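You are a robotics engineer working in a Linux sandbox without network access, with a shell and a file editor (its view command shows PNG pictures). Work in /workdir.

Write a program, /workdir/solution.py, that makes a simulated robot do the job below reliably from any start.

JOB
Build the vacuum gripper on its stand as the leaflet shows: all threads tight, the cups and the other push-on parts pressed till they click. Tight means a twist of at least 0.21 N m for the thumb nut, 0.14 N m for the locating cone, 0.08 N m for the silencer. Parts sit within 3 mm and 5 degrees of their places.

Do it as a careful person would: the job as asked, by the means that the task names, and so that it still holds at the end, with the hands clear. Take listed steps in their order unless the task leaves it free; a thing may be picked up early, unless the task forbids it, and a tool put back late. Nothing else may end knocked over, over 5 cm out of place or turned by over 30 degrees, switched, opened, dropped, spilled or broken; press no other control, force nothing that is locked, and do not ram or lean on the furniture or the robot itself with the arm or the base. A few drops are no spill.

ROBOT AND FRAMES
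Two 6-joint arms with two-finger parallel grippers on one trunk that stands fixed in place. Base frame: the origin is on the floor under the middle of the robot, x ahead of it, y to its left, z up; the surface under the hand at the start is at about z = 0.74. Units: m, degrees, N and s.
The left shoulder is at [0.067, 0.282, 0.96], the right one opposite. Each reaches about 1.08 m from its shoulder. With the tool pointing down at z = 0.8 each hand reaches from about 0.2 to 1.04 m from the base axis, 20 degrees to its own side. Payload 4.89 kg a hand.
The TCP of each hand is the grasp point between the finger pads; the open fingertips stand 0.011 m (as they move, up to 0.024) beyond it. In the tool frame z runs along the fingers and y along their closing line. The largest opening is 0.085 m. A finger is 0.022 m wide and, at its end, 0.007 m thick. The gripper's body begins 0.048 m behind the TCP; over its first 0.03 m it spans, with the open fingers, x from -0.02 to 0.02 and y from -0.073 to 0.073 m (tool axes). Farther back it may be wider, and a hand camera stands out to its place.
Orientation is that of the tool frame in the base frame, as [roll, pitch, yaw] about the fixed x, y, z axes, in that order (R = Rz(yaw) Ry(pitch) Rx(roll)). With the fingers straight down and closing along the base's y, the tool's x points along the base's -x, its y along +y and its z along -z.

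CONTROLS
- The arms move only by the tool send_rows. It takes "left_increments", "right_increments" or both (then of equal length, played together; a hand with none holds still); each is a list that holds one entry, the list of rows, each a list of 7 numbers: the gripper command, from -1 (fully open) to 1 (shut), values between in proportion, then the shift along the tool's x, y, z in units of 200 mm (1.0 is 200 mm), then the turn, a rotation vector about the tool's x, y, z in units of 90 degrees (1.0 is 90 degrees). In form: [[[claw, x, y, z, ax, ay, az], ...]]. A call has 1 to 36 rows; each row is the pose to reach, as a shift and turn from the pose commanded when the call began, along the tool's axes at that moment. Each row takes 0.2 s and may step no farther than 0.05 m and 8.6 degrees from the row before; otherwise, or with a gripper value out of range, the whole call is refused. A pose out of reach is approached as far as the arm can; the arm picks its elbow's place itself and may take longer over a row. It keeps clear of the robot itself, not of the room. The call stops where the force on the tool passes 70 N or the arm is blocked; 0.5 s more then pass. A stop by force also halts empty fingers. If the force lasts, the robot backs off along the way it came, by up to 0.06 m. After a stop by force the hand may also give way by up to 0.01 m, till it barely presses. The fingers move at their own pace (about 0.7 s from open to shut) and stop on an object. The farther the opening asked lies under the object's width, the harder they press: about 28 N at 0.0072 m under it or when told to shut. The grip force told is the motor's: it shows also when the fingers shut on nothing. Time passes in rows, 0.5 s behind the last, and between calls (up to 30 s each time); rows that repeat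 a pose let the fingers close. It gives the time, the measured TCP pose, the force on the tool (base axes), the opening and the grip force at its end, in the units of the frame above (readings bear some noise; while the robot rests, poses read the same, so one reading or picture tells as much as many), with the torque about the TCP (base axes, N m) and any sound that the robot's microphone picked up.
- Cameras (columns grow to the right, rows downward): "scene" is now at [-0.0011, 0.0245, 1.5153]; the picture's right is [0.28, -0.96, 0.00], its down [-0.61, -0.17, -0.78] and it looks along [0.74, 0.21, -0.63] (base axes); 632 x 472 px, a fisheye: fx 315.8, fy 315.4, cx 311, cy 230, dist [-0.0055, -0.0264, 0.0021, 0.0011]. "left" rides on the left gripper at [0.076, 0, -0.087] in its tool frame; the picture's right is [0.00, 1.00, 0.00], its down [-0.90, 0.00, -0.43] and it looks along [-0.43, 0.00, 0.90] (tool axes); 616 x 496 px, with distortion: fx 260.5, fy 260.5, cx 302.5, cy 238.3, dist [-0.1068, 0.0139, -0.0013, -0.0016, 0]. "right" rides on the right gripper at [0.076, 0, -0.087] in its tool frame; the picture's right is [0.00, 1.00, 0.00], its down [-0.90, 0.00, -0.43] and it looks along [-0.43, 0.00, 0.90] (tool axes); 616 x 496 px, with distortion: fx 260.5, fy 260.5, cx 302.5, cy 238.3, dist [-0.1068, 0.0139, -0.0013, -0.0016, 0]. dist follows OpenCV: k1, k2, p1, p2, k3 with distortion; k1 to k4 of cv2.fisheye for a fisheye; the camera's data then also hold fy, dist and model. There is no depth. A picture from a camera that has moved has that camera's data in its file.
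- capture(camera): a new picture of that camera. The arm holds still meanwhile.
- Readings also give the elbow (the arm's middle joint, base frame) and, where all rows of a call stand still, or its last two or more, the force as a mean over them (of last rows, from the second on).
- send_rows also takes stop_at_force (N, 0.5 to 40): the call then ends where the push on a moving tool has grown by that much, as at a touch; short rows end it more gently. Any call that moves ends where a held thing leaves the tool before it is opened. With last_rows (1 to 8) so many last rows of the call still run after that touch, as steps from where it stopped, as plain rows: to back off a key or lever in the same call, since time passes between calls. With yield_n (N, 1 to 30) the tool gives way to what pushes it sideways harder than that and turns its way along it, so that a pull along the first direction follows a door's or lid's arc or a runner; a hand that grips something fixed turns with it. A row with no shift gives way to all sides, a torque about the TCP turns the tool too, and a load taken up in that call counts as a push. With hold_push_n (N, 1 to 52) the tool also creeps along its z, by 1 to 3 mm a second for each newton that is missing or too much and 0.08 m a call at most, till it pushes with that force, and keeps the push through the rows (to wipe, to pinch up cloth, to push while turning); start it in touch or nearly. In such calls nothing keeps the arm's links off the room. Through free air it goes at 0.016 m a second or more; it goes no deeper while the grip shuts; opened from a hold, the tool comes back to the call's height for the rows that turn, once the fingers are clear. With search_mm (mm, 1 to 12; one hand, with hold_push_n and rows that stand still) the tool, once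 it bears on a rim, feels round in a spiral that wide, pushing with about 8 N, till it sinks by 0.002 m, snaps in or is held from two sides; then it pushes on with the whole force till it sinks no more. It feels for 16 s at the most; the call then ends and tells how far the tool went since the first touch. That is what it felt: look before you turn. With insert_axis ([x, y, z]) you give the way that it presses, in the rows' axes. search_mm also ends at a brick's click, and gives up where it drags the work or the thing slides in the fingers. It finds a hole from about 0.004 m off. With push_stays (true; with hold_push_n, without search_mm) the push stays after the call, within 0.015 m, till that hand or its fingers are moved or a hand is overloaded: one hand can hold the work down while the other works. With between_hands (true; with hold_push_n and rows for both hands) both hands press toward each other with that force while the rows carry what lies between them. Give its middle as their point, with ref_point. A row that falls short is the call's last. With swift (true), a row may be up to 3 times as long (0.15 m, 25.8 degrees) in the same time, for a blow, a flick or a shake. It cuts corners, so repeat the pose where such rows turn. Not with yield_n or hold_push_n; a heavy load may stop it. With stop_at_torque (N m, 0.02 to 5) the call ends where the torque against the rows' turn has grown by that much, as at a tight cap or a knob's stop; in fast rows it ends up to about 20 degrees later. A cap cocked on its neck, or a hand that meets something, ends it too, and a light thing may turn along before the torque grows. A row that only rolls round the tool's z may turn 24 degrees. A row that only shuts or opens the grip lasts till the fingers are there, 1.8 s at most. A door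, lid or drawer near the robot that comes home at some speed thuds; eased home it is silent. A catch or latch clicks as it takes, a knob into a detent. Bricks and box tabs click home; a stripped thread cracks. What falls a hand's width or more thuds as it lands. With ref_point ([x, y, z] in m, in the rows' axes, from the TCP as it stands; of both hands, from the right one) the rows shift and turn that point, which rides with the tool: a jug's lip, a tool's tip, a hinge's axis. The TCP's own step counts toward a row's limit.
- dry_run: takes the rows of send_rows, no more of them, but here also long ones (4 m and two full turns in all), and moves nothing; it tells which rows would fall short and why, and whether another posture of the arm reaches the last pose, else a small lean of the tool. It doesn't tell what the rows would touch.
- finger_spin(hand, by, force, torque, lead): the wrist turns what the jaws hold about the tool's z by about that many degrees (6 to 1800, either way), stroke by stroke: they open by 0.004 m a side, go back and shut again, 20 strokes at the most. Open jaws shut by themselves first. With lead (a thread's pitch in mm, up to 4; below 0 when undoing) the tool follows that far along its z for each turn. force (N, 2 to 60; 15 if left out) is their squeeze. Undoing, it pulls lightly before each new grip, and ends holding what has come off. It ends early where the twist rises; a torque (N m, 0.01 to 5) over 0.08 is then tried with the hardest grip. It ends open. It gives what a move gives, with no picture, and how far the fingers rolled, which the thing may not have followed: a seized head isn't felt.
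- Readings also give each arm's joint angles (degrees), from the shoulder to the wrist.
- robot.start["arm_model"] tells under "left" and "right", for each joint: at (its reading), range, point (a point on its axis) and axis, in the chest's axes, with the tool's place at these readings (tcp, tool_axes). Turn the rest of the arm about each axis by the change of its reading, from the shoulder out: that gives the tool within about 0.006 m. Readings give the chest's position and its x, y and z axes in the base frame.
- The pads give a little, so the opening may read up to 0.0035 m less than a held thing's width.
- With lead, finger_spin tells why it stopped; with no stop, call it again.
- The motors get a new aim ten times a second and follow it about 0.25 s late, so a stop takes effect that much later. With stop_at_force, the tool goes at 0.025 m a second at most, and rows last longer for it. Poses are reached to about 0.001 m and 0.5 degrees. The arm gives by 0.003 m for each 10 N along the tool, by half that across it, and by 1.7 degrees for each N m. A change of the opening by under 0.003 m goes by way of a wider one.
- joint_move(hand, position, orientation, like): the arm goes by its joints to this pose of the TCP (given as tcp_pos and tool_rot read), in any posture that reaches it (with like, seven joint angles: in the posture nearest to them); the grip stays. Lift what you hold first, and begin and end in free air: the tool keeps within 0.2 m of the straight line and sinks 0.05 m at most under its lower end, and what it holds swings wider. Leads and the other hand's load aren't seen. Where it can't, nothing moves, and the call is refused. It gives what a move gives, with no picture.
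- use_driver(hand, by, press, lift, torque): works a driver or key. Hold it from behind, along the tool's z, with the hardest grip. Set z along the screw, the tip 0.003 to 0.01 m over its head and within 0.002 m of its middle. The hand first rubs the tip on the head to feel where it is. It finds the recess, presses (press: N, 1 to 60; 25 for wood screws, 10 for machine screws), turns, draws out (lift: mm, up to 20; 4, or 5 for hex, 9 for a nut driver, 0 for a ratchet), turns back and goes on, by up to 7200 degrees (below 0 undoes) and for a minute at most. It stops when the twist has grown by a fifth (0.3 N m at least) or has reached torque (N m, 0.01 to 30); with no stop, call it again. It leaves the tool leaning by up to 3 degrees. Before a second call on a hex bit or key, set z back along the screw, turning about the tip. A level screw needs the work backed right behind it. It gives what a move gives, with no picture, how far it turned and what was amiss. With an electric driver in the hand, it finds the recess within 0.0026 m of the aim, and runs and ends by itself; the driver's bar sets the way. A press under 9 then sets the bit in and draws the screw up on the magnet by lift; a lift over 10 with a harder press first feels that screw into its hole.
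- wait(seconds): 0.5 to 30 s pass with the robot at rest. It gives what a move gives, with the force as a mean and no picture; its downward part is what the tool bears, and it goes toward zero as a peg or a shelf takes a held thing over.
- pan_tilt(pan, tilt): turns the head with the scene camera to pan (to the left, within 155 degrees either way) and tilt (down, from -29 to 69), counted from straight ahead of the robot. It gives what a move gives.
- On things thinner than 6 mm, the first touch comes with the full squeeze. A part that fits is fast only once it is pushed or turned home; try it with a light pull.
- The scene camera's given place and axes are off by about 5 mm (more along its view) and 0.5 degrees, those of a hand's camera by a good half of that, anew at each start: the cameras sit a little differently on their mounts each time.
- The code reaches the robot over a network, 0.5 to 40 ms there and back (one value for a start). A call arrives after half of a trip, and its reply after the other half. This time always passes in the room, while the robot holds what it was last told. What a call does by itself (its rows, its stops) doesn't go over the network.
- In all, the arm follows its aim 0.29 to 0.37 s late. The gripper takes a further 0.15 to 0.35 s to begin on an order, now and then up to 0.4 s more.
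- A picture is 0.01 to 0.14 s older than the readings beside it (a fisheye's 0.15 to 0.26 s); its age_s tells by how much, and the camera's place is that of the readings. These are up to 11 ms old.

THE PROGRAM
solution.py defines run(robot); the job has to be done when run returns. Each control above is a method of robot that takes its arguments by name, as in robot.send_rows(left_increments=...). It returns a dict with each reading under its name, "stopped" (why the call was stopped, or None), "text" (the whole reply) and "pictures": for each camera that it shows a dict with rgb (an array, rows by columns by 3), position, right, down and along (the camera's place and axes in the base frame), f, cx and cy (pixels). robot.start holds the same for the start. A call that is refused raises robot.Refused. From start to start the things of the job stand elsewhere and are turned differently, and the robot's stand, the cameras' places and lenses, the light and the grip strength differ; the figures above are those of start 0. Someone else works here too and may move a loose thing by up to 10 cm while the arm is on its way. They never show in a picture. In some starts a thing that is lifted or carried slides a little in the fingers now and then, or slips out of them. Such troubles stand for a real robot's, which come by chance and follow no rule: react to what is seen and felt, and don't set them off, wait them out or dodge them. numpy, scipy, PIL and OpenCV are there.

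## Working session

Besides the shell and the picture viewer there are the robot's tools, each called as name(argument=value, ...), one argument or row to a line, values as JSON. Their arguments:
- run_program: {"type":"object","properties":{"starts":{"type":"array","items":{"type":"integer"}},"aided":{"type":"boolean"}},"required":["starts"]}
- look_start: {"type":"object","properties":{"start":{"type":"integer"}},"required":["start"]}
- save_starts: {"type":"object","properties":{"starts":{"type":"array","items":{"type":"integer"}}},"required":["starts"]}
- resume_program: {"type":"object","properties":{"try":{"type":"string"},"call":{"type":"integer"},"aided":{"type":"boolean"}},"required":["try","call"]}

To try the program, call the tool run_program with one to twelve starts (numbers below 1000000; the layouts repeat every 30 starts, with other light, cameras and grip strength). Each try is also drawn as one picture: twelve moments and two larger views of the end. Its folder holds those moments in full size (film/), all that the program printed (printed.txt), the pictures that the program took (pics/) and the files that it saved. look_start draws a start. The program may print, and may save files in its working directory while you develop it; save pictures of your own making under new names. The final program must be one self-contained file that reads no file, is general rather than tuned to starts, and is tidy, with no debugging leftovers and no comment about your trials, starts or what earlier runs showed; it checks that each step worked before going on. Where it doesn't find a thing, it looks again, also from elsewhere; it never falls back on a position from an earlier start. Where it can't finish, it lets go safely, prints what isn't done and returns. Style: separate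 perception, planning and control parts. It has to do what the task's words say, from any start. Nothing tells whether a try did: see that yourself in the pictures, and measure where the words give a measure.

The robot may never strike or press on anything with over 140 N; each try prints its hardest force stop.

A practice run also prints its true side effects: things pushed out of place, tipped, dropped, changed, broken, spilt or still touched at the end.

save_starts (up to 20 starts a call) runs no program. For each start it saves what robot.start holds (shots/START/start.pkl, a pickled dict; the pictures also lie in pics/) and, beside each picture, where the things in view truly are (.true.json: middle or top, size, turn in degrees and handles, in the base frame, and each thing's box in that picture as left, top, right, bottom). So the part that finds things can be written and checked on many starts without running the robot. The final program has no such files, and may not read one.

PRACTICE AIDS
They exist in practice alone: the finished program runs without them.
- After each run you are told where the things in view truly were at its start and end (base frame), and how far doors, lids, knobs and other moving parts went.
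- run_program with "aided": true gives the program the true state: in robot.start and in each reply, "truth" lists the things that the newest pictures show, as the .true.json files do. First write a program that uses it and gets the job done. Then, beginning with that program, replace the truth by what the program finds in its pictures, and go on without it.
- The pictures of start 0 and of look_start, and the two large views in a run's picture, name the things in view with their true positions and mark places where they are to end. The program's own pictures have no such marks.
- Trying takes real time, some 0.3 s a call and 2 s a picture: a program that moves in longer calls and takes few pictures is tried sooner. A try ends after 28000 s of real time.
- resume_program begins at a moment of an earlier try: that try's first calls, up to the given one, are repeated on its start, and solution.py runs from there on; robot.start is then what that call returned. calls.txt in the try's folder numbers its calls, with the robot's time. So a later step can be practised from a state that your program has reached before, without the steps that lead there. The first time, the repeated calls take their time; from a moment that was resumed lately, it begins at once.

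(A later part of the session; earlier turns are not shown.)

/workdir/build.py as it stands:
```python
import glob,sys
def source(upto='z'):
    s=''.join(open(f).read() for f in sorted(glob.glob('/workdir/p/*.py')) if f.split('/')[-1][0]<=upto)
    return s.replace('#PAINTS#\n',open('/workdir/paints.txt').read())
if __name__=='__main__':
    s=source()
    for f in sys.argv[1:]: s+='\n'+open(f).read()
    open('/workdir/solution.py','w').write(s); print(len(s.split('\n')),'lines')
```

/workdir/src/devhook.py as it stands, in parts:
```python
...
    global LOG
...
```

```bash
        """Calls a control of the robot; `aim` is the commanded pose behind it, if nothing interferes."""
        try:
            reply = control(**arguments)
        except self.robot.Refused as refusal:
            raise Mishap(f"the robot refused: {refusal}") from refusal
        self._read(reply)
        if aim is None or self.stopped or np.linalg.norm((aim - self.tool)[:3, 3]) > 0.01:
            self.aim, self.doubt = self.tool, 1.0
        else:
            self.doubt += (np.linalg.norm((aim - self.aim)[:3, 3]) / 0.2) ** 2 + 0.05
            self.aim = aim
            if np.linalg.norm((aim - self.tool)[:3, 3]) < 0.002:
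                self.doubt /= self.doubt + 1
                self._trust_reading(self.doubt)
        if self.part:
            part, self.part.pose = self.part, self.tool @ self.hold
            if self.gap < part.kind.width / 2:
                self.part = None
                raise Mishap(f"the {part.kind.name} has left the fingers")
        return reply

    def _trust_reading(self, share):
        miss = inverse(self.aim) @ self.tool
        self.aim = self.aim @ frame(share * miss[:3, 3], share * turn_of(miss))

    def _rows(self, poses, **options):
        rows = [[self.claw, *(step[:3, 3] / 0.2).tolist(), *(turn_of(step) / 90).tolist()] for step in inverse(self.aim) @ np.array(poses)]
        self._call(self.robot.send_rows, None if "hold_push_n" in options else poses[-1], **{f"{self.side}_increments": [rows]}, **options)
        if "limit" in self.stopped:
            raise Mishap(f"the {self.side} hand ran into something")

    def follow(self, poses):
        """Goes through free air."""
        poses = [pose for a, b in zip([self.aim, *poses], poses) for pose in line(a, b, 0.046, 8.2)]
        for first in range(0, len(poses), 20):
            self._rows(poses[first:first + 20])
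            if self.stopped:
                raise Mishap(f"the {self.side} hand was stopped: {self.stopped}")
        if np.linalg.norm((poses[-1] - self.tool)[:3, 3]) > 0.015:
            raise Mishap(f"the {self.side} hand fell short")

    def settle(self, goal, marks, tolerance=0.0004):
        """Goes to a pose close by, till the marks (points in the tool's frame) stand right over their places."""
        for attempt in range(5):
            self._trust_reading(0.5 if attempt else 0.0)
            self.follow([goal])
            if np.linalg.norm((apply(self.tool, marks) - apply(goal, marks))[:, :2], axis=1).max() < tolerance:
                break

    def feel(self, goal, step, force=3.0):
        """Goes straight toward a pose, and tells whether it touched something on the way."""
        poses = line(self.aim, goal, step)
        for first in range(0, len(poses), 36):
            self._rows(poses[first:first + 36], stop_at_force=force)
            if self.stopped:
                return True
        return False

    def press(self, force, rows=4):
        """Pushes straight down."""
        self._rows([self.aim] * rows, hold_push_n=force, insert_axis=(-self.aim[2, :3]).tolist())

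    def roll(self, by, step=20.0, **options):
        """Turns about the tool's z, the way that tightens if `by` is positive."""
        calls = math.ceil(abs(by) / 160)
        for _ in range(calls):
            self._rows(line(self.aim, self.aim @ frame(turn=(0, 0, by / calls)), 1.0, step), **options)
            if self.stopped:
                break

    def spin(self, by, lead, torque):
        """Screws a part in, stroke by stroke, and tells whether the twist rose to the torque."""
        reply = self._call(self.robot.finger_spin, hand=self.side, by=by, lead=lead, torque=torque)
        self.claw = claw_for(self.gap)
        if "nothing" in self.stopped:
            raise Mishap("the part left the fingers while it was turned")
        return "rose to the torque" in reply["text"]

    def close_on(self, part, hold):
        """Shuts the fingers on a part that should come to lie at `hold`."""
        self.claw = 1.0
        self._rows([self.aim])
        if abs(self.gap - part.kind.width) > 0.004:
            self.open_to(part.kind.width + FINGER_ROOM)
            raise Mishap(f"the fingers did not close on the {part.kind.name} as they should")
        seen = inverse(self.tool) @ part.pose
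        middle = apply(seen, part.kind.middle) * (1, 0, 1)
        self.hold = frame(turn=(0, turn_of(seen @ inverse(hold))[1], 0)) @ hold
        self.part, self.hold = part, shifted(self.hold, middle - apply(self.hold, part.kind.middle))

    def open_to(self, gap):
        self.part, self.claw = None, claw_for(gap)
        self._rows([self.aim])

    def look(self):
        self._call(self.robot.wait, self.aim, seconds=0.5)
        return View(self.camera, self.robot.capture(camera=self.side)["pictures"][self.side]["rgb"], self.tool, self.gap)


def claw_for(gap):
    return max(1 - 2 * gap / 0.085, -1.0)
E
cat > p/f_job.py <<'E'


# ======================================================================================
# The job
# ======================================================================================

class Stuck(Exception):
    """There is no way on."""


class Job:
    """Works through the leaflet, and takes stock anew after each mishap."""

    MISHAPS = 25
    PROBES = [(0, 0, 0)] + [(0.0012 * math.cos(angle), 0.0012 * math.sin(angle), 0) for angle in np.radians((0, 180, 60, 240, 120, 300))]

    def __init__(self, robot):
        self.hands = {side: Hand(robot, side) for side in ("left", "right")}
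        self.scene = Scene()
        self.planner = Planner({side: hand.arm for side, hand in self.hands.items()}, self.scene)
        self.done = []
        self.way_back = None

    @property
    def to_do(self):
        return [step for step in STEPS if step not in self.done]

    def work(self):
        for _ in range(self.MISHAPS):
            try:
                self.let_go()
                self.survey()
                while self.to_do:
                    self.advance(self.to_do[0])
                return
            except Mishap as mishap:
                print(f"Taking stock again, because {mishap}.")
        raise Stuck("too many things went wrong")

    def advance(self, step):
        """Makes one move toward getting a step done."""
        move = self.planner.move_in_place(step) if step in self.scene.built else self.planner.move_for(step)
        if move is None:
            raise Stuck(f"no way was found to fit the {step.name}")
        hand = self.hands[move.grip.side]
        if not self.take(hand, move):
            return
        if move.step is None:
            self.set_down(hand, move.goal)
            return
        if step not in self.scene.built:
            self.mate(hand, move)
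        self.fasten(hand, step)
        self.inspect(hand, step)
        self.done.append(step)

    # Looking round

    def survey(self):
        """Finds all things, from new viewpoints as long as one is missing."""
        views, cameras = [], []
        for attempt in range(3):
            for side in self.hands:
                views += self.tour(side, self.planner.viewpoints(side, attempt))
            if self.scene.stand is None:
                if not find_fixtures(views, self.scene):
                    continue
                for side in reversed(self.hands):
                    views += self.tour(side, self.planner.round_about(side, self.scene.stand.middle - (0.035, 0, 0), TABLE + 0.17))
                orient_stand(views, self.scene)
                cameras = [hand.camera for hand in self.hands.values()]
            if not take_stock(views, self.scene, cameras):
                break
        if self.scene.stand is None:
            raise Stuck("the stand was not found")
        self.done = [step for step in self.done if step in self.scene.built]
        self.planner.site_clear = False

    def tour(self, side, poses):
        views = []
        for pose in poses:
            self.travel(self.hands[side], pose, 0.085)
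            views.append(self.hands[side].look())
        return views

    def look(self, hand):
        """Takes a picture, and makes sure that the loose parts in it have not been moved."""
        view = hand.look()
        for part in self.scene.loose:
            if part is not hand.part and view.shows_bench_for(part):
                raise Mishap(f"a {part.kind.name} is no longer where it was")
        return view

    # Getting about

    def travel(self, hand, goal, gap=None):
        """Brings a hand to a pose, with the other one out of the way."""
        for other in self.hands.values():
            if other is not hand and distance(other.aim, self.planner.parking(other.side)) > 0.02:
                self.fly(other, self.planner.parking(other.side))
        self.fly(hand, goal, gap)

    def fly(self, hand, goal, gap=None):
        route = self.planner.route(hand.side, hand.aim, goal, gap or hand.gap, hand.part, hand.hold)
        hand.claw = claw_for(gap) if gap else hand.claw
        hand.follow(route)

    def rise_over(self, hand, part):
        """Lifts the open fingers off a part."""
        hand.follow([hand.arm.drawn_in(pose) for pose in line(hand.aim, raised(hand.aim, self.clearance(hand.aim, part)), 0.02)])

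    @staticmethod
    def clearance(tool, part):
        """How far the tool has to rise for its fingertips to be over a part."""
        return part.hull[:, 2].max() + 0.008 - apply(tool, hand_points(part.kind.width + FINGER_ROOM))[:, 2].min()

    def let_go(self):
        """Puts back what a hand still carries, and lifts the hands clear."""
        for hand in self.hands.values():
            if hand.part and self.way_back is not None:
                goal, self.way_back = self.way_back, None
                self.lower(hand, goal)
            if hand.part:
                hand.open_to(hand.part.kind.width + FINGER_ROOM)
            if hand.aim[2, 3] < TABLE + 0.2:
                hand.follow([hand.arm.drawn_in(pose) for pose in line(hand.aim, raised(hand.aim, TABLE + 0.21 - hand.aim[2, 3]), 0.02)])

    # Handling the parts

    def take(self, hand, move):
        """Grips a part. Tells False if it stands so far off that the move has to be planned anew."""
        part, grasp, gap = move.part, move.grip.on(move.part.kind), move.part.kind.width + FINGER_ROOM
        tool, believed = move.start @ grasp, part.pose
        lift = self.clearance(tool, part) + max(TABLE + LOOSE_TOP - part.hull[:, 2].max() - 0.008, 0)
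        self.travel(hand, hand.arm.drawn_in(raised(tool, lift)), gap)
        views = [self.look(hand)]
        if part in self.scene.loose and not track_loose(views, self.scene, part):
            raise Mishap(f"the {part.kind.name} is not where it was")
        if np.linalg.norm(part.hull - apply(believed, part.kind.hull), axis=1).max() > 0.004 and not part.kind.round or distance(part.pose, believed) > 0.004:
            self.planner.site_clear = False
            return False
        start = shifted(move.start, part.middle - apply(believed, part.kind.middle)) if part.tilt < 5 and part.kind.round else part.pose @ inverse(believed) @ move.start
        part.pose, tool = start, start @ grasp
        hand.settle(hand.arm.drawn_in(raised(tool, self.clearance(tool, part)), 0.001), [(0, 0, 0)], 0.0012)
        if hand.feel(tool, 0.005, 4) and hand.tool[2, 3] > tool[2, 3] + 0.003:
            self.planner.failed.append((hand.side, tool))
            raise Mishap(f"the fingers met something on their way to the {part.kind.name}")
        hand.close_on(part, inverse(grasp))
        self.way_back = start if part in self.scene.loose else None
        return True

    def watch_load(self, hand, view):
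        """Finds how far the carried part has slid in the fingers."""
        part = hand.part
        track_height([view], self.scene, part, np.arange(-0.014, 0.0021, 0.001), (0.4, 0.2, 1, 0.3, 1.5, 0.3), hand.tool)
        hand.hold = inverse(view.tool) @ part.pose

    def lower(self, hand, goal):
        """Puts the carried part on the bench."""
        part = hand.part
        self.travel(hand, hand.arm.drawn_in(raised(goal, LOOSE_TOP) @ inverse(hand.hold)))
        self.watch_load(hand, hand.look())
        tool = goal @ inverse(hand.hold)
        if hand.feel(raised(tool, 0.008), 0.005, 4) and hand.tool[2, 3] > tool[2, 3] + 0.02:
            raise Mishap(f"the spot for the {part.kind.name} is taken")
        hand.feel(raised(tool, -min(0.003, self.planner.headroom(tool, hand.gap, part) - 0.001)), 0.0015)
        hand.open_to(part.kind.width + FINGER_ROOM)
        part.pose = shifted(goal, (part.pose - goal)[:3, 3] * (1, 1, 0))
        self.rise_over(hand, part)

    def set_down(self, hand, goal):
        part = hand.part
        self.lower(hand, goal)
        if not track_loose([self.look(hand)], self.scene, part):
            raise Mishap(f"the {part.kind.name} did not stay where it was put")

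    def mate(self, hand, move):
        """Brings the carried part over its pin and slips it on."""
        step, part = move.step, move.part
        turn = inverse(self.scene.seat(step)) @ move.goal
        turn[:3, 3] = 0
        marks = [(0, 0, 0)] if part.kind.round else [(-0.04, 0, 0), (0.04, 0, 0)]
        for attempt in range(3):
            over = hand.arm.drawn_in(raised(self.scene.seat(step) @ turn, step.entry + 0.02) @ inverse(hand.hold), 0.001)
            self.travel(hand, over) if attempt == 0 else hand.follow([over])
            view = self.look(hand)
            track_assembly([view], self.scene, step)
            self.watch_load(hand, view)
            seated = self.scene.seat(step) @ turn @ inverse(hand.hold)
            depth = min(0.002, self.planner.headroom(seated, hand.gap, part) - 0.001)
            if hand.feel(raised(seated, step.entry + 0.003), 0.004):
                continue
            for probe in self.PROBES:
                hand.settle(raised(shifted(seated, probe), step.entry + 0.002), apply(hand.hold, marks))
                hand.heard.clear()
                hand.feel(raised(shifted(seated, probe), -depth), 0.0015)
                if self.height(hand, step) > step.entry - 0.0025:
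                    hand.press(4)
                if self.height(hand, step) < step.entry - 0.0025:
                    self.scene.loose.remove(part)
                    self.scene.built[step], self.way_back = part, None
                    return
                hand.follow([raised(hand.aim, 0.003)])
        raise Mishap(f"the {step.name} did not go on its pin")

    def height(self, hand, step):
        """How far the carried part is above its seat."""
        return (hand.tool @ hand.hold - self.scene.seat(step))[2, 3]

    def fasten(self, hand, step):
        """Brings a part home that is on its pin, and lets go of it."""
        part = hand.part
        if step.joint == "thread":
            self.screw(hand, step)
        elif step.joint == "click":
            for force in (5, 9, 14, 20):
                if "snap" not in hand.heard:
                    hand.press(force)
            if "snap" not in hand.heard:
                raise Mishap(f"the {step.name} did not click")
        elif step.joint == "rest":
            hand.press(10)
        else:
            for _ in range(4):
                depth = min(self.height(hand, step), self.planner.headroom(hand.tool, hand.gap, part) - 0.001)
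                if depth > 0.002:
                    hand.feel(raised(hand.aim, -depth), 0.0015, 5)
        if hand.part:
            hand.open_to(part.kind.width + FINGER_ROOM)
        part.pose = shifted(part.pose, (self.scene.seat(step) - part.pose)[:3, 3])
        self.rise_over(hand, part)

    def screw(self, hand, step):
        """Starts the thread under a light push, runs the part down and tightens it."""
        part = hand.part
        hand.press(4)
        hand.roll(hand.arm.roll(hand.aim) + 160, 15, hold_push_n=4)
        hand.open_to(part.kind.width + FINGER_ROOM)
        hand.roll(hand.arm.roll(hand.aim) - 60)
        turns = step.entry / MM / step.lead
        if not any(hand.spin(1080, step.lead, step.torque * 1.4) for _ in range(math.ceil(turns / 3) + 1)):
            raise Mishap(f"the {step.name} did not get tight")

    def inspect(self, hand, step):
        """Makes sure by eye that a part sits on its seat."""
        part, views = self.scene.built[step], [self.look(hand)]
        seat = self.scene.seat(step)
        part.pose = seat @ frame(turn=(0, 0, heading((inverse(seat) @ part.pose)[:, 0])))
        track_assembly(views, self.scene)
        home, seen = part.pose, Thing(part.kind, part.pose)
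        explain(views, self.scene, self.scene.without(part))
        present = evidence(views, part.kind, home[None])[0]
        self.scene.built[step] = seen
        merit = track_height(views, self.scene, seen, np.arange(-0.002, step.entry + 0.002, 0.001), (0.5, 0.5, 1, 2, 2, 2), home)
        self.scene.built[step] = part
        off = inverse(home) @ seen.pose
        print("  inspect", step.name, "ev %.2f match %.2f" % (present, merit), np.round(off[:3, 3] / MM, 1), np.round(turn_of(off), 1))
        if not part.kind.round:
            refine(views, [Body([part], (0.5, 0.5, 0, 0, 0, 2), home)], self.scene.things, (6, 4, 2))

    def finish(self):
        """Leaves the hands empty and clear."""
        for _ in range(3):
            try:
                self.let_go()
                for hand in self.hands.values():
                    self.fly(hand, self.planner.parking(hand.side))
                return
            except Mishap as mishap:
                print(f"While clearing the hands, {mishap}.")


def run(robot):
    job = Job(robot)
    try:
        job.work()
    except Stuck as reason:
        print(f"Stopping, because {reason}.")
    job.finish()
    print("Not done: " + ", ".join(step.name for step in job.to_do) + "." if job.to_do else "The gripper is built.")
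E
cat > src/devhook.py <<'E'

# ---------------- development hooks (not part of the final program) ----------------
import os, pickle, time, traceback
np.set_printoptions(suppress=True, linewidth=220)
DEV = dict(calls=0, time=0.0, truth=None, looks=[], tag='', job=None, start=int(re.search(r'start(\d+)', os.getcwd()).group(1)) if 'start' in os.getcwd() else -1)
KN = {v: k for k, v in list(globals().items()) if isinstance(v, Kind)}
NAMES = {'gripper beam':BEAM,'cross arm':CROSS_ARM,'vacuum ejector':EJECTOR,'thumb nut':NUT,'silencer':SILENCER,'vacuum filter':FILTER,'air coupling':PLUG,'part sensor':SENSOR,'locating cone':CONE,'coil spring':SPRING,'bellows cup':CUP}
LOG = None
def log(*a):
    global LOG
    LOG = LOG or open('log.txt', 'w', buffering=1)
    print('%4d %6.1f' % (DEV['calls'], DEV['time']), *a, file=LOG)
_print = print
def print(*a, **k):
    if 'file' not in k:
        log('>>', *a)
        if str(a[0]).startswith('  '): return
    _print(*a, **k)
def state():
    job = DEV['job']; sc = job.scene; T = lambda t: t and (KN[t.kind], t.pose.copy())
    return dict(calls=DEV['calls'], bench=sc.bench and (sc.bench.kind.high, sc.bench.pose), stand=T(sc.stand), fixtures=[T(t) for t in sc.fixtures], loose=[T(t) for t in sc.loose],
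                built={STEPS.index(s): T(t) for s, t in sc.built.items()}, done=[STEPS.index(s) for s in job.done], mounts={s: h.camera.mount.copy() for s, h in job.hands.items()},
                held={s: (T(h.part), h.hold) for s, h in job.hands.items() if h.part}, claws={s: h.claw for s, h in job.hands.items()})
class Spy:
    def __init__(self, robot):
        self._r, self.start, self.Refused = robot, robot.start, robot.Refused
    def __getattr__(self, name):
        def call(**k):
            DEV['calls'] += 1
            try: r = getattr(self._r, name)(**k)
            except self.Refused as e:
                log('REFUSED', name, e); raise
            DEV['time'] = r.get('time_s', DEV['time'])
            if name == 'capture':
                DEV['truth'] = r.get('truth'); DEV['rgb'] = r['pictures'][k['camera']]['rgb']
            else:
                side = k.get('hand') or next((x[:-11] for x in k if x.endswith('_increments')), None)
                if side:
                    extra = [l for l in r['text'].split('\n') if not l.startswith(('left_', 'right_', 'chest', 'head', 'time_s', 'stops so far'))]
                    extra = [l.replace("; the commanded pose now lies on the row's line, as far along as the tool got", '').replace('the force on the tool changed by as much as was asked', 'F') for l in extra]
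                    h = DEV['job'].hands[side]; d = ''
                    if h.part and DEV.get('step') and DEV['step'].kind is h.part.kind:
                        t = frame(r[side + '_tcp_pos']); t[:3, :3] = Rotation.from_euler('xyz', r[side + '_tool_rot'], degrees=True).as_matrix()
                        d = 'd%s' % np.round((t @ h.hold - DEV['job'].scene.seat(DEV['step']))[:3, 3] / MM, 1)
                    log('    .', side[0], len(k[side + '_increments'][0]) if name == 'send_rows' else name, {x: y for x, y in k.items() if not x.endswith('_increments') and x not in ('hand', 'insert_axis')} or '',
                        np.round(np.array(r[side + '_tcp_pos']) / MM, 1), d, 'f', r[side + '_ft_force'], 'mz', r[side + '_moment'][2], 'g', round(r[side + '_finger_gap'] / MM, 1), *extra)
            return r
        return call
def wrap_method(cls, name, before=None, after=None):
    f = getattr(cls, name)
    def g(self, *a, **k):
        if before: before(self, *a, **k)
        r = f(self, *a, **k)
        if after: after(self, r, *a, **k)
        return r
    setattr(cls, name, g)
def truth_near(part):
    T = [t for t in DEV['truth'] or [] if NAMES.get(t['name']) is part.kind]
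    if not T: return ''
    t = min(T, key=lambda t: np.linalg.norm(t['centre'] - part.middle))
    return 'truth-belief %s foot %.0f yaw %s/%.1f tilt %s' % (np.round((t['centre'] - part.middle)[:2] / MM, 1), (t['foot_top_z'][0] - part.hull[:, 2].min()) / MM, t['yaw'], heading(part.pose[:, 0]), t['tilt'])
def after_look(hand, view):
    with open('looks.pkl', 'ab') as f:
        pickle.dump(dict(call=DEV['calls'], tag=DEV['tag'], side=hand.side, tool=hand.tool, gap=hand.gap, truth=DEV['truth'], state=state(), step=DEV.get('step') and STEPS.index(DEV['step']), png=cv2.imencode('.png', DEV['rgb'])[1]), f)
wrap_method(Hand, 'look', after=after_look)
def tagger(name):
    def before(self, *a, **k): DEV['tag'] = name; log(' ', name)
    return before
for _n in ('survey', 'mate', 'fasten', 'inspect', 'lower', 'let_go', 'finish'): wrap_method(Job, _n, tagger(_n))
def before_advance(job, step):
    DEV['step'] = step; log('STEP', step.name, 'cpu %.0f' % time.process_time())
    with open('states.pkl', 'ab') as f: pickle.dump(state(), f)
wrap_method(Job, 'advance', before_advance)
def before_take(job, hand, move):
    DEV['tag'] = 'take'; DEV['was'] = move.part.pose
    log('  take', move.part.kind.name, np.round(move.start[:3, 3] / MM), 'tilt %.0f' % move.part.tilt, move.grip, 'cost %.1f' % move.cost, 'to', move.step.name if move.step else np.round(move.goal[:3, 3] / MM))
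wrap_method(Job, 'take', before_take)
wrap_method(Hand, 'close_on', lambda h, part, hold: log('  close', 'moved', np.round((part.pose - DEV['was'])[:3, 3] / MM, 1), truth_near(part)))
def before_watch(job, hand, view): DEV['was'] = hand.part.pose
def after_watch(job, r, hand, view):
    d = inverse(hand.tool) @ hand.part.pose @ inverse(DEV['was']) @ hand.tool
    log('  load moved', np.round((hand.part.pose - DEV['was'])[:3, 3] / MM, 1), np.round(turn_of(d), 1), truth_near(hand.part), '| host', truth_near(job.scene.host(DEV['step'])) if DEV['tag'] == 'mate' else '')
wrap_method(Job, 'watch_load', before_watch, after_watch)
wrap_method(Job, 'inspect', after=lambda job, r, hand, step: log('  built', step.name, truth_near(job.scene.built[step])))
wrap_method(Job, 'survey', after=lambda job, r: log('  surveyed; lacking', [k.name for k in job.scene.lacking()], 'stand', np.round(job.scene.stand.pose[:2, 3] / MM, 1), round(heading(job.scene.stand.pose[:, 0]), 1), [(p.kind.name, round(p.tilt)) for p in job.scene.loose if p.tilt > 5]))
_init = Job.__init__
def init(self, robot): _init(self, robot); DEV['job'] = self
Job.__init__ = init
_run = run
def run(robot):
    pickle.dump({k: v for k, v in robot.start.items() if k != 'truth'}, open('start.pkl', 'wb'))
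    try: _run(Spy(robot))
    except Exception: log(traceback.format_exc()); _print(traceback.format_exc()[-700:])
    import resource; log('END cpu %.0f mem %d' % (time.process_time(), resource.getrusage(resource.RUSAGE_SELF).ru_maxrss / 1024))
E
cat > dev.py <<'E'
import sys,os,glob,pickle,time,types
os.environ.setdefault('OPENBLAS_NUM_THREADS','1')
sys.path.insert(0,'/workdir'); import build
_n='lib_%d'%os.getpid(); open(f'/tmp/{_n}.py','w').write(build.source(os.environ.get('UPTO','z'))); sys.path.insert(0,'/tmp')
lib_=__import__(_n); globals().update({k:v for k,v in vars(lib_).items() if not k.startswith('__')})
np.set_printoptions(suppress=True,precision=2,linewidth=220)
NAMES={'gripper beam':BEAM,'cross arm':CROSS_ARM,'vacuum ejector':EJECTOR,'thumb nut':NUT,'silencer':SILENCER,'vacuum filter':FILTER,'air coupling':PLUG,'part sensor':SENSOR,'locating cone':CONE,'coil spring':SPRING,'bellows cup':CUP}
KN={v:k for k,v in vars(lib_).items() if isinstance(v,Kind)}
def load(run):
    D=pickle.load(open(run+'/survey.pkl','rb')); cams={}; views=[]; truth={}
    for s in D['shots']:
        pic=dict(s['pic']); pic['rgb']=cv2.imdecode(pic['rgb'],1)
        if s['side'] not in cams: cams[s['side']]=Camera(pic,s['tool'])
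        v=View(cams[s['side']],pic['rgb'],s['tool'],s['gap']); v.name=s['name']; v.side=s['side']; v.rgb=pic['rgb']; views.append(v)
        for t in s['truth']:
            if t['name'] in NAMES: truth[t['name'],round(t['centre'][0],2),round(t['centre'][1],2)]=t
    T=[]
    for t in truth.values():
        k=NAMES[t['name']]; th=Thing(k,frame((*t['centre'][:2],TABLE),(0,0,t['yaw']+(90 if k is CROSS_ARM else 0))))
        if not any(distance(th.pose,o.pose)<.005 for o in T): T.append(th)
    return views,list(cams.values()),T,D['start']
def stream(path):
    out=[]
    with open(path,'rb') as f:
        while True:
            try: out.append(pickle.load(f))
            except (EOFError,pickle.UnpicklingError): return out
def scene_from(S):
    sc=Scene(); T=lambda t:t and Thing(getattr(lib_,t[0]),t[1].copy())
    if S['bench']:
        h=S['bench'][0]/MM; sc.bench=Thing(Kind('bench',[Box('bench',(-h[0],h[0]),(-h[1],h[1]),(-1,0))]),S['bench'][1])
    sc.stand=T(S['stand']); sc.fixtures=[T(t) for t in S['fixtures']]; sc.loose=[T(t) for t in S['loose']]; sc.built={STEPS[i]:T(t) for i,t in S['built'].items()}
    return sc
class Try:
    def __init__(self,run):
        self.run=glob.glob('/workdir/runs/'+run)[0]; self.start=pickle.load(open(self.run+'/start.pkl','rb')); self.looks=stream(self.run+'/looks.pkl')
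        tool=lambda s:frame(self.start[s+'_tcp_pos'])@frame(turn=Rotation.from_euler('xyz',self.start[s+'_tool_rot'],degrees=True).as_rotvec(degrees=True))
        self.cams={s:Camera(self.start['pictures'][s],tool(s)) for s in ('left','right')}
        for s,c in self.cams.items(): c.first=c.mount; c.mount=self.looks[-1]['state']['mounts'][s]
        self.arms={s:Arm(self.start,s) for s in self.cams}
    def view(self,L):
        if isinstance(L,int): L=self.at(L)
        rgb=cv2.imdecode(L['png'],1); v=View(self.cams[L['side']],rgb,L['tool'],L['gap']); v.rgb=rgb; v.L=L; return v
    def at(self,call): return min(self.looks,key=lambda L:abs(L['call']-call))
    def scene(self,L):
        if isinstance(L,int): L=self.at(L)
        return scene_from(L['state'])
def drawn(v,things,scene=None,scale=1,crop=(0,0,616,400)):
    im=cv2.resize(v.image,None,fx=scale,fy=scale,interpolation=cv2.INTER_CUBIC)
    for t in things:
        P=sightings(v,t,scene or things,2)[0]
        if len(P):
            for u in v.project(P): cv2.circle(im,tuple(np.round(((u+.5)*scale-.5)*16).astype(int)),10,(255,0,255),-1,cv2.LINE_AA,4)
    return im[crop[1]*scale:crop[3]*scale,crop[0]*scale:crop[2]*scale]
def sheet(ims,name='a',cols=3):
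    ims=list(ims)
    while len(ims)%cols: ims.append(ims[0]*0)
    cv2.imwrite(f'/workdir/v/{name}.png',np.vstack([np.hstack(ims[k:k+cols]) for k in range(0,len(ims),cols)])[...,::-1])
def overlay(views,things,name='a',scale=1,cols=3,crop=(0,0,616,400),scene=None):
    sheet([drawn(v,things,scene,scale,crop) for v in views],name,cols)
RUNS=sorted(glob.glob('/workdir/runs/019_*'))
E
cat > t3.py <<'E'
from dev import *
for run in [(RUNS+['runs/018_start1'])[int(i)] for i in sys.argv[1].split(',')]:
    views,cams,T,st=load(run); t0=time.time(); sc=Scene()
    ok=find_fixtures([v for v in views if v.name!='cal'],sc); orient_stand(views,sc)
    lack=take_stock(views,sc,cams)
    err=max((min(distance(t.pose,f.pose) for f in sc.loose if f.kind is t.kind)*1000,t.kind.name) for t in T)
    keyed=[round(t.pose[:,0]@f.pose[:,0]) for t in T for f in sc.loose if f.kind is t.kind and t.kind.keys]
    print(run[-2:],ok,[k.name for k in lack],'%.1f %s'%err,keyed,'stand',sc.stand.pose[:2,3]*1000,round(heading(sc.stand.pose[:,0]),1),'bench',sc.bench.pose[:2,3],sc.bench.kind.high[:2],'gone',sum(v.shows_bench_for(p) for v in views for p in sc.loose),'%.0fs'%(time.time()-t0))
E
(python t3.py 0,1,2,3,4 > o1.txt 2>&1 &) ; python t3.py 5,6,7,8,9,10 > o2.txt 2>&1; cat o1.txt o2.txt
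```

```text
32 True [] 1.4 silencer [1, 1] stand [854.92 -49.9 ] -89.9 bench [ 0.97 -0.05] [0.63 0.34] gone 0 30s
33 True [] 0.9 ejector [1, 1] stand [854.88 -50.03] -89.9 bench [ 0.97 -0.05] [0.62 0.34] gone 0 19s
35 True [] 1.0 thumb nut [1, 1] stand [854.9  100.04] -90.0 bench [0.97 0.1 ] [0.62 0.34] gone 0 20s
37 True [] 1.2 filter [1, 1] stand [854.91 150.03] -90.0 bench [0.98 0.15] [0.64 0.35] gone 0 22s
40 True [] 1.1 filter [1, 1] stand [854.99 -49.85] -89.9 bench [ 0.97 -0.05] [0.34 0.63] gone 0 21s
43 True [] 1.6 spring [1, 1] stand [854.95 100.14] -90.0 bench [0.98 0.1 ] [0.63 0.35] gone 0 31s
46 True [] 0.8 silencer [1, 1] stand [854.82  50.05] -90.0 bench [0.98 0.06] [0.35 0.64] gone 0 20s
49 True [] 1.4 silencer [1, 1] stand [854.91  49.93] -89.9 bench [0.97 0.05] [0.63 0.34] gone 0 20s
52 True [] 1.3 cup [1, 1] stand [854.97 -50.03] -89.9 bench [ 0.97 -0.04] [0.63 0.34] gone 0 20s
57 True [] 0.8 spring [1, 1] stand [854.91 150.13] -89.9 bench [0.98 0.15] [0.63 0.35] gone 0 17s
t1 True [] 1.0 spring [1, 1] stand [854.98  50.34] -90.0 bench [0.98 0.05] [0.63 0.35] gone 0 14s
```

```bash
cd /workdir
python build.py src/devhook.py; python -c "
import ast;ast.parse(open('/workdir/solution.py').read())"
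```

```text
1735 lines
```

run_program(
  starts=[60,62,65,67],
  aided=true,
)

```text
start 60: the program ran to its end; ended at 1689 s after 699 calls; force stops 0; side effects: none; picture: runs/020_start60/film.png
truly, at the start (base frame, m): gripper beam middle [0.886, 0.223, 0.766], turned 28.0 degrees; cross arm middle [0.819, 0.397, 0.766], turned -89.0 degrees; coil spring middle [0.754, -0.093, 0.752], turned -35.0 degrees; coil spring middle [0.746, 0.023, 0.752], turned 106.0 degrees; cross arm middle [0.88, 0.476, 0.766], turned 101.0 degrees; coil spring middle [0.753, -0.054, 0.752], turned -11.0 degrees; coil spring middle [0.809, -0.096, 0.752], turned 6.0 degrees; thumb nut middle [0.764, -0.37, 0.75], turned -78.0 degrees; locating cone middle [0.825, -0.391, 0.775], turned 2.0 degrees; bellows cup middle [1.022, -0.104, 0.755], turned 116.0 degrees; bellows cup middle [1.003, -0.225, 0.755], turned -47.0 degrees; thumb nut middle [0.966, -0.047, 0.75], turned -74.0 degrees; locating cone middle [0.908, -0.133, 0.775], turned 163.0 degrees; bellows cup middle [0.645, -0.359, 0.755], turned -123.0 degrees; bellows cup middle [0.704, -0.094, 0.755], turned 91.0 degrees; vacuum ejector middle [0.696, -0.247, 0.759], turned 118.0 degrees
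truly, at the end (base frame, m): gripper beam middle [0.855, 0.05, 0.811], turned -91.0 degrees; cross arm middle [0.856, 0.138, 0.837], turned -91.0 degrees; coil spring middle [0.948, 0.137, 0.843], turned -70.0 degrees; coil spring middle [0.765, 0.139, 0.843], turned 126.0 degrees; cross arm middle [0.854, -0.038, 0.837], turned 89.0 degrees; coil spring middle [0.762, -0.036, 0.843], turned -103.0 degrees; coil spring middle [0.946, -0.04, 0.843], turned 12.0 degrees; thumb nut middle [0.854, -0.038, 0.835], turned 102.0 degrees; locating cone middle [0.853, -0.094, 0.846], turned 155.0 degrees; bellows cup middle [0.948, 0.137, 0.87], turned 96.0 degrees; bellows cup middle [0.946, -0.04, 0.87], turned -32.0 degrees; thumb nut middle [0.856, 0.138, 0.835], turned 77.0 degrees; locating cone middle [0.857, 0.194, 0.846], turned -80.0 degrees; bellows cup middle [0.762, -0.036, 0.87], turned -97.0 degrees; bellows cup middle [0.764, 0.139, 0.87], turned 81.0 degrees; vacuum ejector middle [0.855, 0.05, 0.83], turned -90.0 degrees
Taking stock again, because the fingers did not close on the spring as they should.
The gripper is built.

start 62: the program ran to its end; ended at 1767 s after 810 calls; force stops 0; side effects: none; picture: runs/020_start62/film.png
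truly, at the start (base frame, m): gripper beam middle [0.853, 0.17, 0.766], turned -21.0 degrees; cross arm middle [0.755, 0.357, 0.766], turned 75.0 degrees; coil spring middle [0.656, 0.009, 0.752], turned 58.0 degrees; coil spring middle [0.703, -0.008, 0.752], turned -157.0 degrees; cross arm middle [0.767, 0.449, 0.766], turned 83.0 degrees; coil spring middle [0.651, -0.117, 0.752], turned -112.0 degrees; coil spring middle [0.911, -0.223, 0.752], turned 173.0 degrees; thumb nut middle [0.934, -0.382, 0.75], turned -29.0 degrees; locating cone middle [0.754, -0.519, 0.775], turned -121.0 degrees; bellows cup middle [0.731, -0.583, 0.755], turned -164.0 degrees; bellows cup middle [1.049, -0.347, 0.755], turned 118.0 degrees; thumb nut middle [0.956, -0.228, 0.75], turned 148.0 degrees; locating cone middle [1.09, -0.451, 0.775], turned -98.0 degrees; bellows cup middle [0.808, -0.18, 0.755], turned -106.0 degrees; bellows cup middle [0.7, -0.106, 0.755], turned -164.0 degrees; vacuum ejector middle [0.853, -0.43, 0.759], turned -69.0 degrees
truly, at the end (base frame, m): gripper beam middle [0.855, -0.05, 0.811], turned -91.0 degrees; cross arm middle [0.856, 0.038, 0.837], turned 89.0 degrees; coil spring middle [0.764, 0.039, 0.843], turned 65.0 degrees; coil spring middle [0.949, 0.037, 0.843], turned -149.0 degrees; cross arm middle [0.854, -0.138, 0.837], turned 89.0 degrees; coil spring middle [0.761, -0.136, 0.843], turned -101.0 degrees; coil spring middle [0.946, -0.139, 0.843], turned 71.0 degrees; thumb nut middle [0.854, -0.138, 0.835], turned 81.0 degrees; locating cone middle [0.853, -0.194, 0.846], turned 43.0 degrees; bellows cup middle [0.946, -0.14, 0.87], turned -120.0 degrees; bellows cup middle [0.762, -0.136, 0.87], turned 124.0 degrees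; thumb nut middle [0.856, 0.038, 0.835], turned 9.0 degrees; locating cone middle [0.857, 0.094, 0.846], turned 67.0 degrees; bellows cup middle [0.764, 0.039, 0.87], turned -54.0 degrees; bellows cup middle [0.948, 0.037, 0.87], turned -149.0 degrees; vacuum ejector middle [0.855, -0.049, 0.831], turned -91.0 degrees
Taking stock again, because the ejector did not go on its pin.
The gripper is built.

start 65: the program ran to its end; ended at 439 s after 242 calls; force stops 0; side effects: none; picture: runs/020_start65/film.png
truly, at the start (base frame, m): gripper beam middle [0.889, 0.329, 0.766], turned -1.0 degrees; cross arm middle [0.849, 0.464, 0.766], turned -106.0 degrees; coil spring middle [0.777, -0.041, 0.752], turned -123.0 degrees; coil spring middle [0.667, -0.141, 0.752], turned -169.0 degrees; cross arm middle [0.914, 0.586, 0.766], turned -88.0 degrees; coil spring middle [0.762, -0.293, 0.752], turned 142.0 degrees; coil spring middle [0.7, 0.0, 0.752], turned -118.0 degrees; thumb nut middle [0.851, -0.334, 0.75], turned -169.0 degrees; locating cone middle [0.91, -0.339, 0.775], turned -13.0 degrees; bellows cup middle [0.677, -0.227, 0.755], turned -141.0 degrees; bellows cup middle [0.834, -0.022, 0.755], turned 120.0 degrees; thumb nut middle [0.847, -0.251, 0.75], turned -169.0 degrees; locating cone middle [0.661, -0.093, 0.775], turned 100.0 degrees; bellows cup middle [1.052, -0.409, 0.755], turned 140.0 degrees; bellows cup middle [0.664, -0.292, 0.755], turned -79.0 degrees; vacuum ejector middle [0.976, -0.182, 0.759], turned 128.0 degrees
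truly, at the end (base frame, m): gripper beam middle [0.855, 0.104, 0.818], turned -90.0 degrees; cross arm middle [0.856, 0.196, 0.83], turned -90.0 degrees; coil spring middle [0.777, -0.041, 0.752], turned -123.0 degrees; coil spring middle [0.667, -0.141, 0.752], turned -169.0 degrees; cross arm middle [0.87, 0.228, 0.785], turned 93.0 degrees; coil spring middle [0.7, 0.0, 0.752], turned -118.0 degrees; thumb nut middle [0.851, -0.334, 0.75], turned -169.0 degrees; locating cone middle [0.91, -0.339, 0.775], turned -13.0 degrees; bellows cup middle [0.677, -0.227, 0.755], turned -141.0 degrees; bellows cup middle [0.7, 0.1, 0.755], turned 137.0 degrees; thumb nut middle [0.847, -0.251, 0.75], turned -169.0 degrees; locating cone middle [0.661, -0.093, 0.775], turned 100.0 degrees; bellows cup middle [1.052, -0.409, 0.755], turned 140.0 degrees; bellows cup middle [0.664, -0.292, 0.755], turned -79.0 degrees; vacuum ejector middle [0.976, -0.182, 0.759], turned 128.0 degrees; silencer middle [0.727, -0.348, 0.76], turned 136.0 degrees
Taking stock again, because the cross arm has left the fingers.
Stopping, because no way was found to fit the right cross arm.
Not done: right cross arm, left thumb nut, right thumb nut, ejector, silencer, filter, plug, sensor, left cone, right cone, spring 1 on the left cross arm, spring 2 on the left cross arm, spring 1 on the right cross arm, spring 2 on the right cross arm, cup 1 on the left cross arm, cup 2 on the left cross arm, cup 1 on the right cross arm, cup 2 on the right cross arm.

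start 67: the program ran to its end; ended at 651 s after 329 calls; force stops 0; side effects: none; picture: runs/020_start67/film.png
truly, at the start (base frame, m): gripper beam middle [0.839, 0.375, 0.766], turned 9.0 degrees; cross arm middle [0.787, 0.512, 0.766], turned 88.0 degrees; coil spring middle [0.697, 0.049, 0.752], turned 101.0 degrees; coil spring middle [0.642, 0.047, 0.752], turned -83.0 degrees; cross arm middle [0.822, 0.627, 0.766], turned 72.0 degrees; coil spring middle [0.754, 0.07, 0.752], turned -3.0 degrees; coil spring middle [0.811, 0.012, 0.752], turned 4.0 degrees; thumb nut middle [0.803, -0.216, 0.75], turned 166.0 degrees; locating cone middle [0.807, -0.291, 0.775], turned -86.0 degrees; bellows cup middle [0.738, 0.197, 0.755], turned -150.0 degrees; bellows cup middle [0.916, -0.122, 0.755], turned -173.0 degrees; thumb nut middle [0.908, -0.247, 0.75], turned 33.0 degrees; locating cone middle [0.784, -0.122, 0.775], turned 35.0 degrees; bellows cup middle [0.977, -0.158, 0.755], turned -37.0 degrees; bellows cup middle [0.728, -0.074, 0.755], turned 178.0 degrees; vacuum ejector middle [0.84, -0.052, 0.759], turned 168.0 degrees
truly, at the end (base frame, m): gripper beam middle [0.855, 0.15, 0.811], turned -90.0 degrees; cross arm middle [0.787, 0.512, 0.766], turned 88.0 degrees; coil spring middle [0.697, 0.049, 0.752], turned 101.0 degrees; coil spring middle [0.642, 0.047, 0.752], turned -83.0 degrees; cross arm middle [0.822, 0.627, 0.766], turned 72.0 degrees; coil spring middle [0.96, 0.481, 0.752], turned 100.0 degrees; coil spring middle [0.7, 0.12, 0.752], turned 11.0 degrees; thumb nut middle [0.803, -0.216, 0.75], turned 166.0 degrees; locating cone middle [0.807, -0.291, 0.775], turned -86.0 degrees; bellows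 cup middle [0.738, 0.197, 0.755], turned -150.0 degrees; bellows cup middle [0.916, -0.122, 0.755], turned -173.0 degrees; locating cone middle [0.784, -0.122, 0.775], turned 35.0 degrees; bellows cup middle [0.977, -0.158, 0.755], turned -37.0 degrees; bellows cup middle [0.728, -0.074, 0.755], turned 178.0 degrees; vacuum ejector middle [0.721, -0.18, 0.759], turned 90.0 degrees; silencer middle [0.749, -0.428, 0.76], turned 158.0 degrees
Taking stock again, because the spring has left the fingers.
Taking stock again, because the beam has left the fingers.
Taking stock again, because the beam has left the fingers.
Stopping, because no way was found to fit the beam.
Not done: beam, left cross arm, right cross arm, left thumb nut, right thumb nut, ejector, silencer, filter, plug, sensor, left cone, right cone, spring 1 on the left cross arm, spring 2 on the left cross arm, spring 1 on the right cross arm, spring 2 on the right cross arm, cup 1 on the left cross arm, cup 2 on the left cross arm, cup 1 on the right cross arm, cup 2 on the right cross arm.
```

```bash
cd /workdir; grep -vE '^ *[0-9]+ +[0-9.]+ +\. ' runs/020_start60/log.txt | grep -E 'inspect |load|close|END|survey|>>' | cut -c13-170 | head -90
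```

```text
  survey
  surveyed; lacking [] stand [854.9  50. ] -90.0 []
  close moved [0.3 0.  0. ] 
  load moved [-0.4  0.   0.3] [-0.1  0.5 -0. ]  | host 
  close moved [ 0.  0. -0.] truth-belief [-0.1  0.6] foot -0 yaw -74.0/4.4 tilt 0
  load moved [0.1 0.1 0.1] [-0.  -0.2  0. ] truth-belief [-0.7 -0.2] foot 0 yaw -43.0/35.9 tilt 0 | host 
  close moved [-0.3 -0.1 -0. ] truth-belief [ 0.5 -0.5] foot -0 yaw 6.0/28.7 tilt 0
>> Taking stock again, because the fingers did not close on the spring as they should.
  survey
  surveyed; lacking [] stand [854.7  49.8] -90.1 []
  close moved [-1.2 -0.4 -0. ] truth-belief [1.2 0.9] foot 0 yaw -11.0/64.7 tilt 0
  load moved [0.2 0.1 2.1] [ 0.  -0.3 -0. ] truth-belief [0.4 0.6] foot -2 yaw -40.0/36.3 tilt 0 | host 
  close moved [0.2 0.4 0. ] truth-belief [-0.5 -0.6] foot 0 yaw 28.0/28.1 tilt 0
  load moved [0.3 0.2 0.1] [-0.1  0.   0. ] truth-belief [-0.4  0.1] foot -0 yaw -90.0/-90.4 tilt 0 | host 
>>   inspect beam ev 0.48 match 0.56 [-0.2 -0.1  0.5] [-0.2  0.   0. ]
  close moved [ 0.2  0.3 -0. ] truth-belief [-0.1  0.2] foot 0 yaw -89.0/0.7 tilt 0
  load moved [ 0.   0.3 -0.1] [-0.1 -0.2  0. ] truth-belief [-0.2  0.4] foot -0 yaw -90.0/-0.1 tilt 0 | host truth-belief [0.4 0.4] foot 0 yaw -90.0/-90.1 til
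>>   inspect left cross arm ev 0.56 match 0.66 [ 0.1  0.2 -0.1] [ 0.4 -0.5  0. ]
  close moved [-0.1  0.1 -0. ] truth-belief [-0.1  0.6] foot 0 yaw 101.0/-169.4 tilt 0
  load moved [0.3 0.2 0.3] [-0.   0.2  0. ] truth-belief [-0.7  0.2] foot -1 yaw 90.0/-179.9 tilt 0 | host truth-belief [-0.4  0. ] foot 0 yaw -90.0/-90.0 til
>>   inspect right cross arm ev 0.60 match 0.37 [-0.5  0.5  0.1] [ 0.3  0.1 -0.4]
  close moved [ 0.9 -0.5  0. ] truth-belief [-0.7  0.9] foot -0 yaw -43.0/-0.0 tilt 0
  load moved [-0.2  0.1 -0. ] [-0.  -0.3 -0. ] truth-belief [ 0.8 -1. ] foot 0 yaw 95.0/137.9 tilt 1 | host truth-belief [0.1 0.5] foot 0 yaw -90.0/-89.8 tilt
>>   inspect left thumb nut ev 0.28 match 0.36 [ 0.1 -0.1  1. ] [-0.2  0.5  0. ]
  close moved [ 0.3 -0.4 -0. ] truth-belief [0.3 1.1] foot -0 yaw -78.0/-50.3 tilt 0
  load moved [-0.  -0.  -0.4] [-0.  -0.2  0. ] truth-belief [ 0.7 -0.1] foot 1 yaw 122.0/149.6 tilt 0 | host truth-belief [-0.  -0.3] foot 0 yaw -90.0/-90.4 t
>>   inspect right thumb nut ev 0.30 match 0.36 [ 0.1 -0.   1.1] [ 0.3  0.7 -0. ]
  close moved [0.6 0.3 0. ] truth-belief [ 0.1 -0. ] foot -0 yaw 118.0/118.4 tilt 0
  load moved [-0.2 -0.1 -0.4] [0.  0.  0.1] truth-belief [ 0.1 -0.6] foot 1 yaw -90.0/-90.5 tilt 2 | host truth-belief [-0.  -0.2] foot 0 yaw -91.0/-90.6 tilt
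>>   inspect ejector ev 0.62 match 0.45 [ 0.5 -0.1  1.4] [ 0.  -0.1  0.1]
  close moved [ 0.3  0.4 -0. ] 
  load moved [ 0.4  0.1 -0. ] [-0.  -0.6 -0. ]  | host 
  close moved [ 0.3 -0.4  0. ] 
  load moved [-0.3  0.1  0. ] [-0.1 -0.5  0. ]  | host truth-belief [ 0.2 -0. ] foot 0 yaw -90.0/-90.5 tilt 0
>>   inspect silencer ev 0.06 match 0.59 [ 0.  -0.3  2.6] [-0.1  0.7 -0. ]
  close moved [-0.1 -0.1  0. ] 
  load moved [0.3 0.3 0.2] [-0.1 -0.7  0. ]  | host truth-belief [ 0.1 -0.1] foot 1 yaw -90.0/-90.4 tilt 0
>>   inspect filter ev 0.44 match 0.58 [-0.2 -0.2  1.5] [ 0.  -1.1  0. ]
  close moved [-0.2  0.2  0. ] 
  load moved [-0.1  0.   1. ] [-0.   0.1 -0. ]  | host 
  close moved [0.2 0.1 0. ] 
  load moved [-0.3  0.1  0.8] [ 0.1  0.4 -0. ]  | host truth-belief [-0.3 -0.1] foot 0 yaw -91.0/-90.7 tilt 0
>>   inspect plug ev 0.09 match 0.46 [ 0.  -0.1  1.4] [-0.6 -0.1 -0. ]
  close moved [0.4 0.5 0. ] 
  load moved [-0.1  0.  -0.2] [-0. -0. -0.]  | host truth-belief [-0.3  0.2] foot 0 yaw -91.0/-90.9 tilt 0
>>   inspect sensor ev 0.37 match 0.71 [-0.2  0.1  1.4] [-0. -0. -0.]
  close moved [0.  0.4 0. ] truth-belief [ 0.4 -0.3] foot -0 yaw 163.0/-65.8 tilt 0
  load moved [0.1 0.  0. ] [0.2 0.1 0. ] truth-belief [-0.4 -0.5] foot 0 yaw 103.0/-125.8 tilt 1 | host 
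  close moved [ 0.2 -0.3  0. ] truth-belief [0.2 0.1] foot -0 yaw 103.0/-30.2 tilt 0
  load moved [-0.2  0.1  0. ] [ 0.2 -0.1  0. ] truth-belief [-0.1  0.3] foot 0 yaw -90.0/136.8 tilt 0 | host truth-belief [0.5 0.2] foot 0 yaw -91.0/-90.6 til
>>   inspect left cone ev 0.46 match 0.51 [-0.3 -0.2  0.4] [ 0.2 -0.   0. ]
  close moved [ 0.2  0.4 -0. ] truth-belief [-0.2 -0.4] foot 0 yaw 2.0/-6.0 tilt 0
  load moved [-0.3  0.3 -0.3] [ 0.1 -0.4 -0. ] truth-belief [-0.4  0.2] foot 0 yaw 147.0/138.0 tilt 0 | host truth-belief [ 0.3 -0.6] foot 0 yaw -90.0/-90.5 t
>>   inspect right cone ev 0.45 match 0.76 [-0.   0.2  0.5] [0.3 0.2 0. ]
  close moved [ 0.4  0.8 -0. ] truth-belief [-0.1 -0.1] foot 0 yaw 106.0/-32.2 tilt 0
  load moved [ 0.1 -0.   2.3] [-0.  -0.2 -0. ] truth-belief [-0.3 -0.3] foot -2 yaw 126.0/-12.7 tilt 0 | host truth-belief [-0.9  0.2] foot 1 yaw -91.0/-0.8 t
>>   inspect spring 1 on the left cross arm ev -0.04 match 0.43 [-0.2  0.1  1.8] [ 0.  -0.9  0. ]
  close moved [ 0.4  0.2 -0. ] truth-belief [-0.7 -0.3] foot -0 yaw -35.0/28.6 tilt 0
  load moved [ 0.6 -0.  -1. ] [-0.1 -0.9  0. ] truth-belief [-1.   0.4] foot 1 yaw -70.0/-6.5 tilt 0 | host truth-belief [-0.7 -0.1] foot 1 yaw -91.0/-0.8 til
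>>   inspect spring 2 on the left cross arm ev -0.17 match 0.36 [-0.1  0.3 -1.9] [ 0.2 -0.  -0. ]
  close moved [1.  0.9 0. ] truth-belief [-0.5  0.4] foot 0 yaw 6.0/11.0 tilt 0
  load moved [-0.   0.1 -0.3] [-0.   0.1  0. ] truth-belief [-0.8 -0.4] foot 0 yaw 12.0/16.8 tilt 0 | host truth-belief [-0.3  0.4] foot 0 yaw 89.0/178.8 tilt
>>   inspect spring 1 on the right cross arm ev -0.16 match 0.40 [ 0.  -0.1  0.2] [-0.6 -0.6 -0. ]
  close moved [-0.  -1.9 -0. ] truth-belief [-0.2  1.2] foot -0 yaw -40.0/2.7 tilt 0
  load moved [ 0.2 -0.2 -4.1] [-0.  -0.4  0. ] truth-belief [-0.4  0.9] foot 4 yaw -104.0/-60.8 tilt 0 | host truth-belief [-0.2  0.4] foot 0 yaw 89.0/178.8 t
>>   inspect spring 2 on the right cross arm ev 0.00 match 0.35 [-0.1  0.1  0.7] [-0.4 -1.  -0. ]
  close moved [0.4 0.3 0. ] truth-belief [-0.2  0.3] foot -0 yaw 91.0/-2.6 tilt 0
  load moved [-0.1  0.2  0.3] [-0.1  0.3 -0. ] truth-belief [-0.2 -0.5] foot -1 yaw 81.0/-13.0 tilt 0 | host truth-belief [-0.8  0.2] foot 1 yaw -91.0/-0.8 ti
>>   inspect cup 1 on the left cross arm ev 0.38 match 0.61 [-0.3 -0.1  1.3] [-0.1 -0.1 -0. ]
  close moved [-0.   0.4  0. ] truth-belief [-0.2  0. ] foot -0 yaw 116.0/54.5 tilt 0
  load moved [-0.1 -0.   0. ] [ 0.   0.2 -0. ] truth-belief [0.2 0.3] foot -0 yaw 96.0/34.9 tilt 0 | host truth-belief [-0.7 -0.5] foot 0 yaw -91.0/-0.9 tilt 
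>>   inspect cup 2 on the left cross arm ev 0.00 match 0.46 [-0.1  0.   0.6] [ 0.   0.1 -0. ]
  close moved [-0.1  0.1  0. ] truth-belief [-0.  -0.1] foot -0 yaw -47.0/2.3 tilt 0
  load moved [-0.1 -0.   0. ] [ 0.   0.5 -0. ] truth-belief [-0.3 -0.1] foot -1 yaw -32.0/16.9 tilt 0 | host truth-belief [-0.4  0.1] foot 0 yaw 89.0/178.8 ti
>>   inspect cup 1 on the right cross arm ev 0.15 match 0.52 [-0.3  0.   0.8] [-0.1  0.2 -0. ]
  close moved [0.1 0.4 0. ] truth-belief [0.  0.2] foot -0 yaw -123.0/-9.0 tilt 0
  load moved [0.3 0.1 0.4] [ 0.  -0.8 -0. ] truth-belief [ 0.2 -0.3] foot -0 yaw -97.0/17.0 tilt 0 | host truth-belief [-0.3  0.4] foot 0 yaw 89.0/178.8 tilt 
>>   inspect cup 2 on the right cross arm ev 0.28 match 0.43 [-0.4  0.1  1.4] [-0.1 -1.  -0. ]
>> The gripper is built.
END cpu 206 mem 205
```

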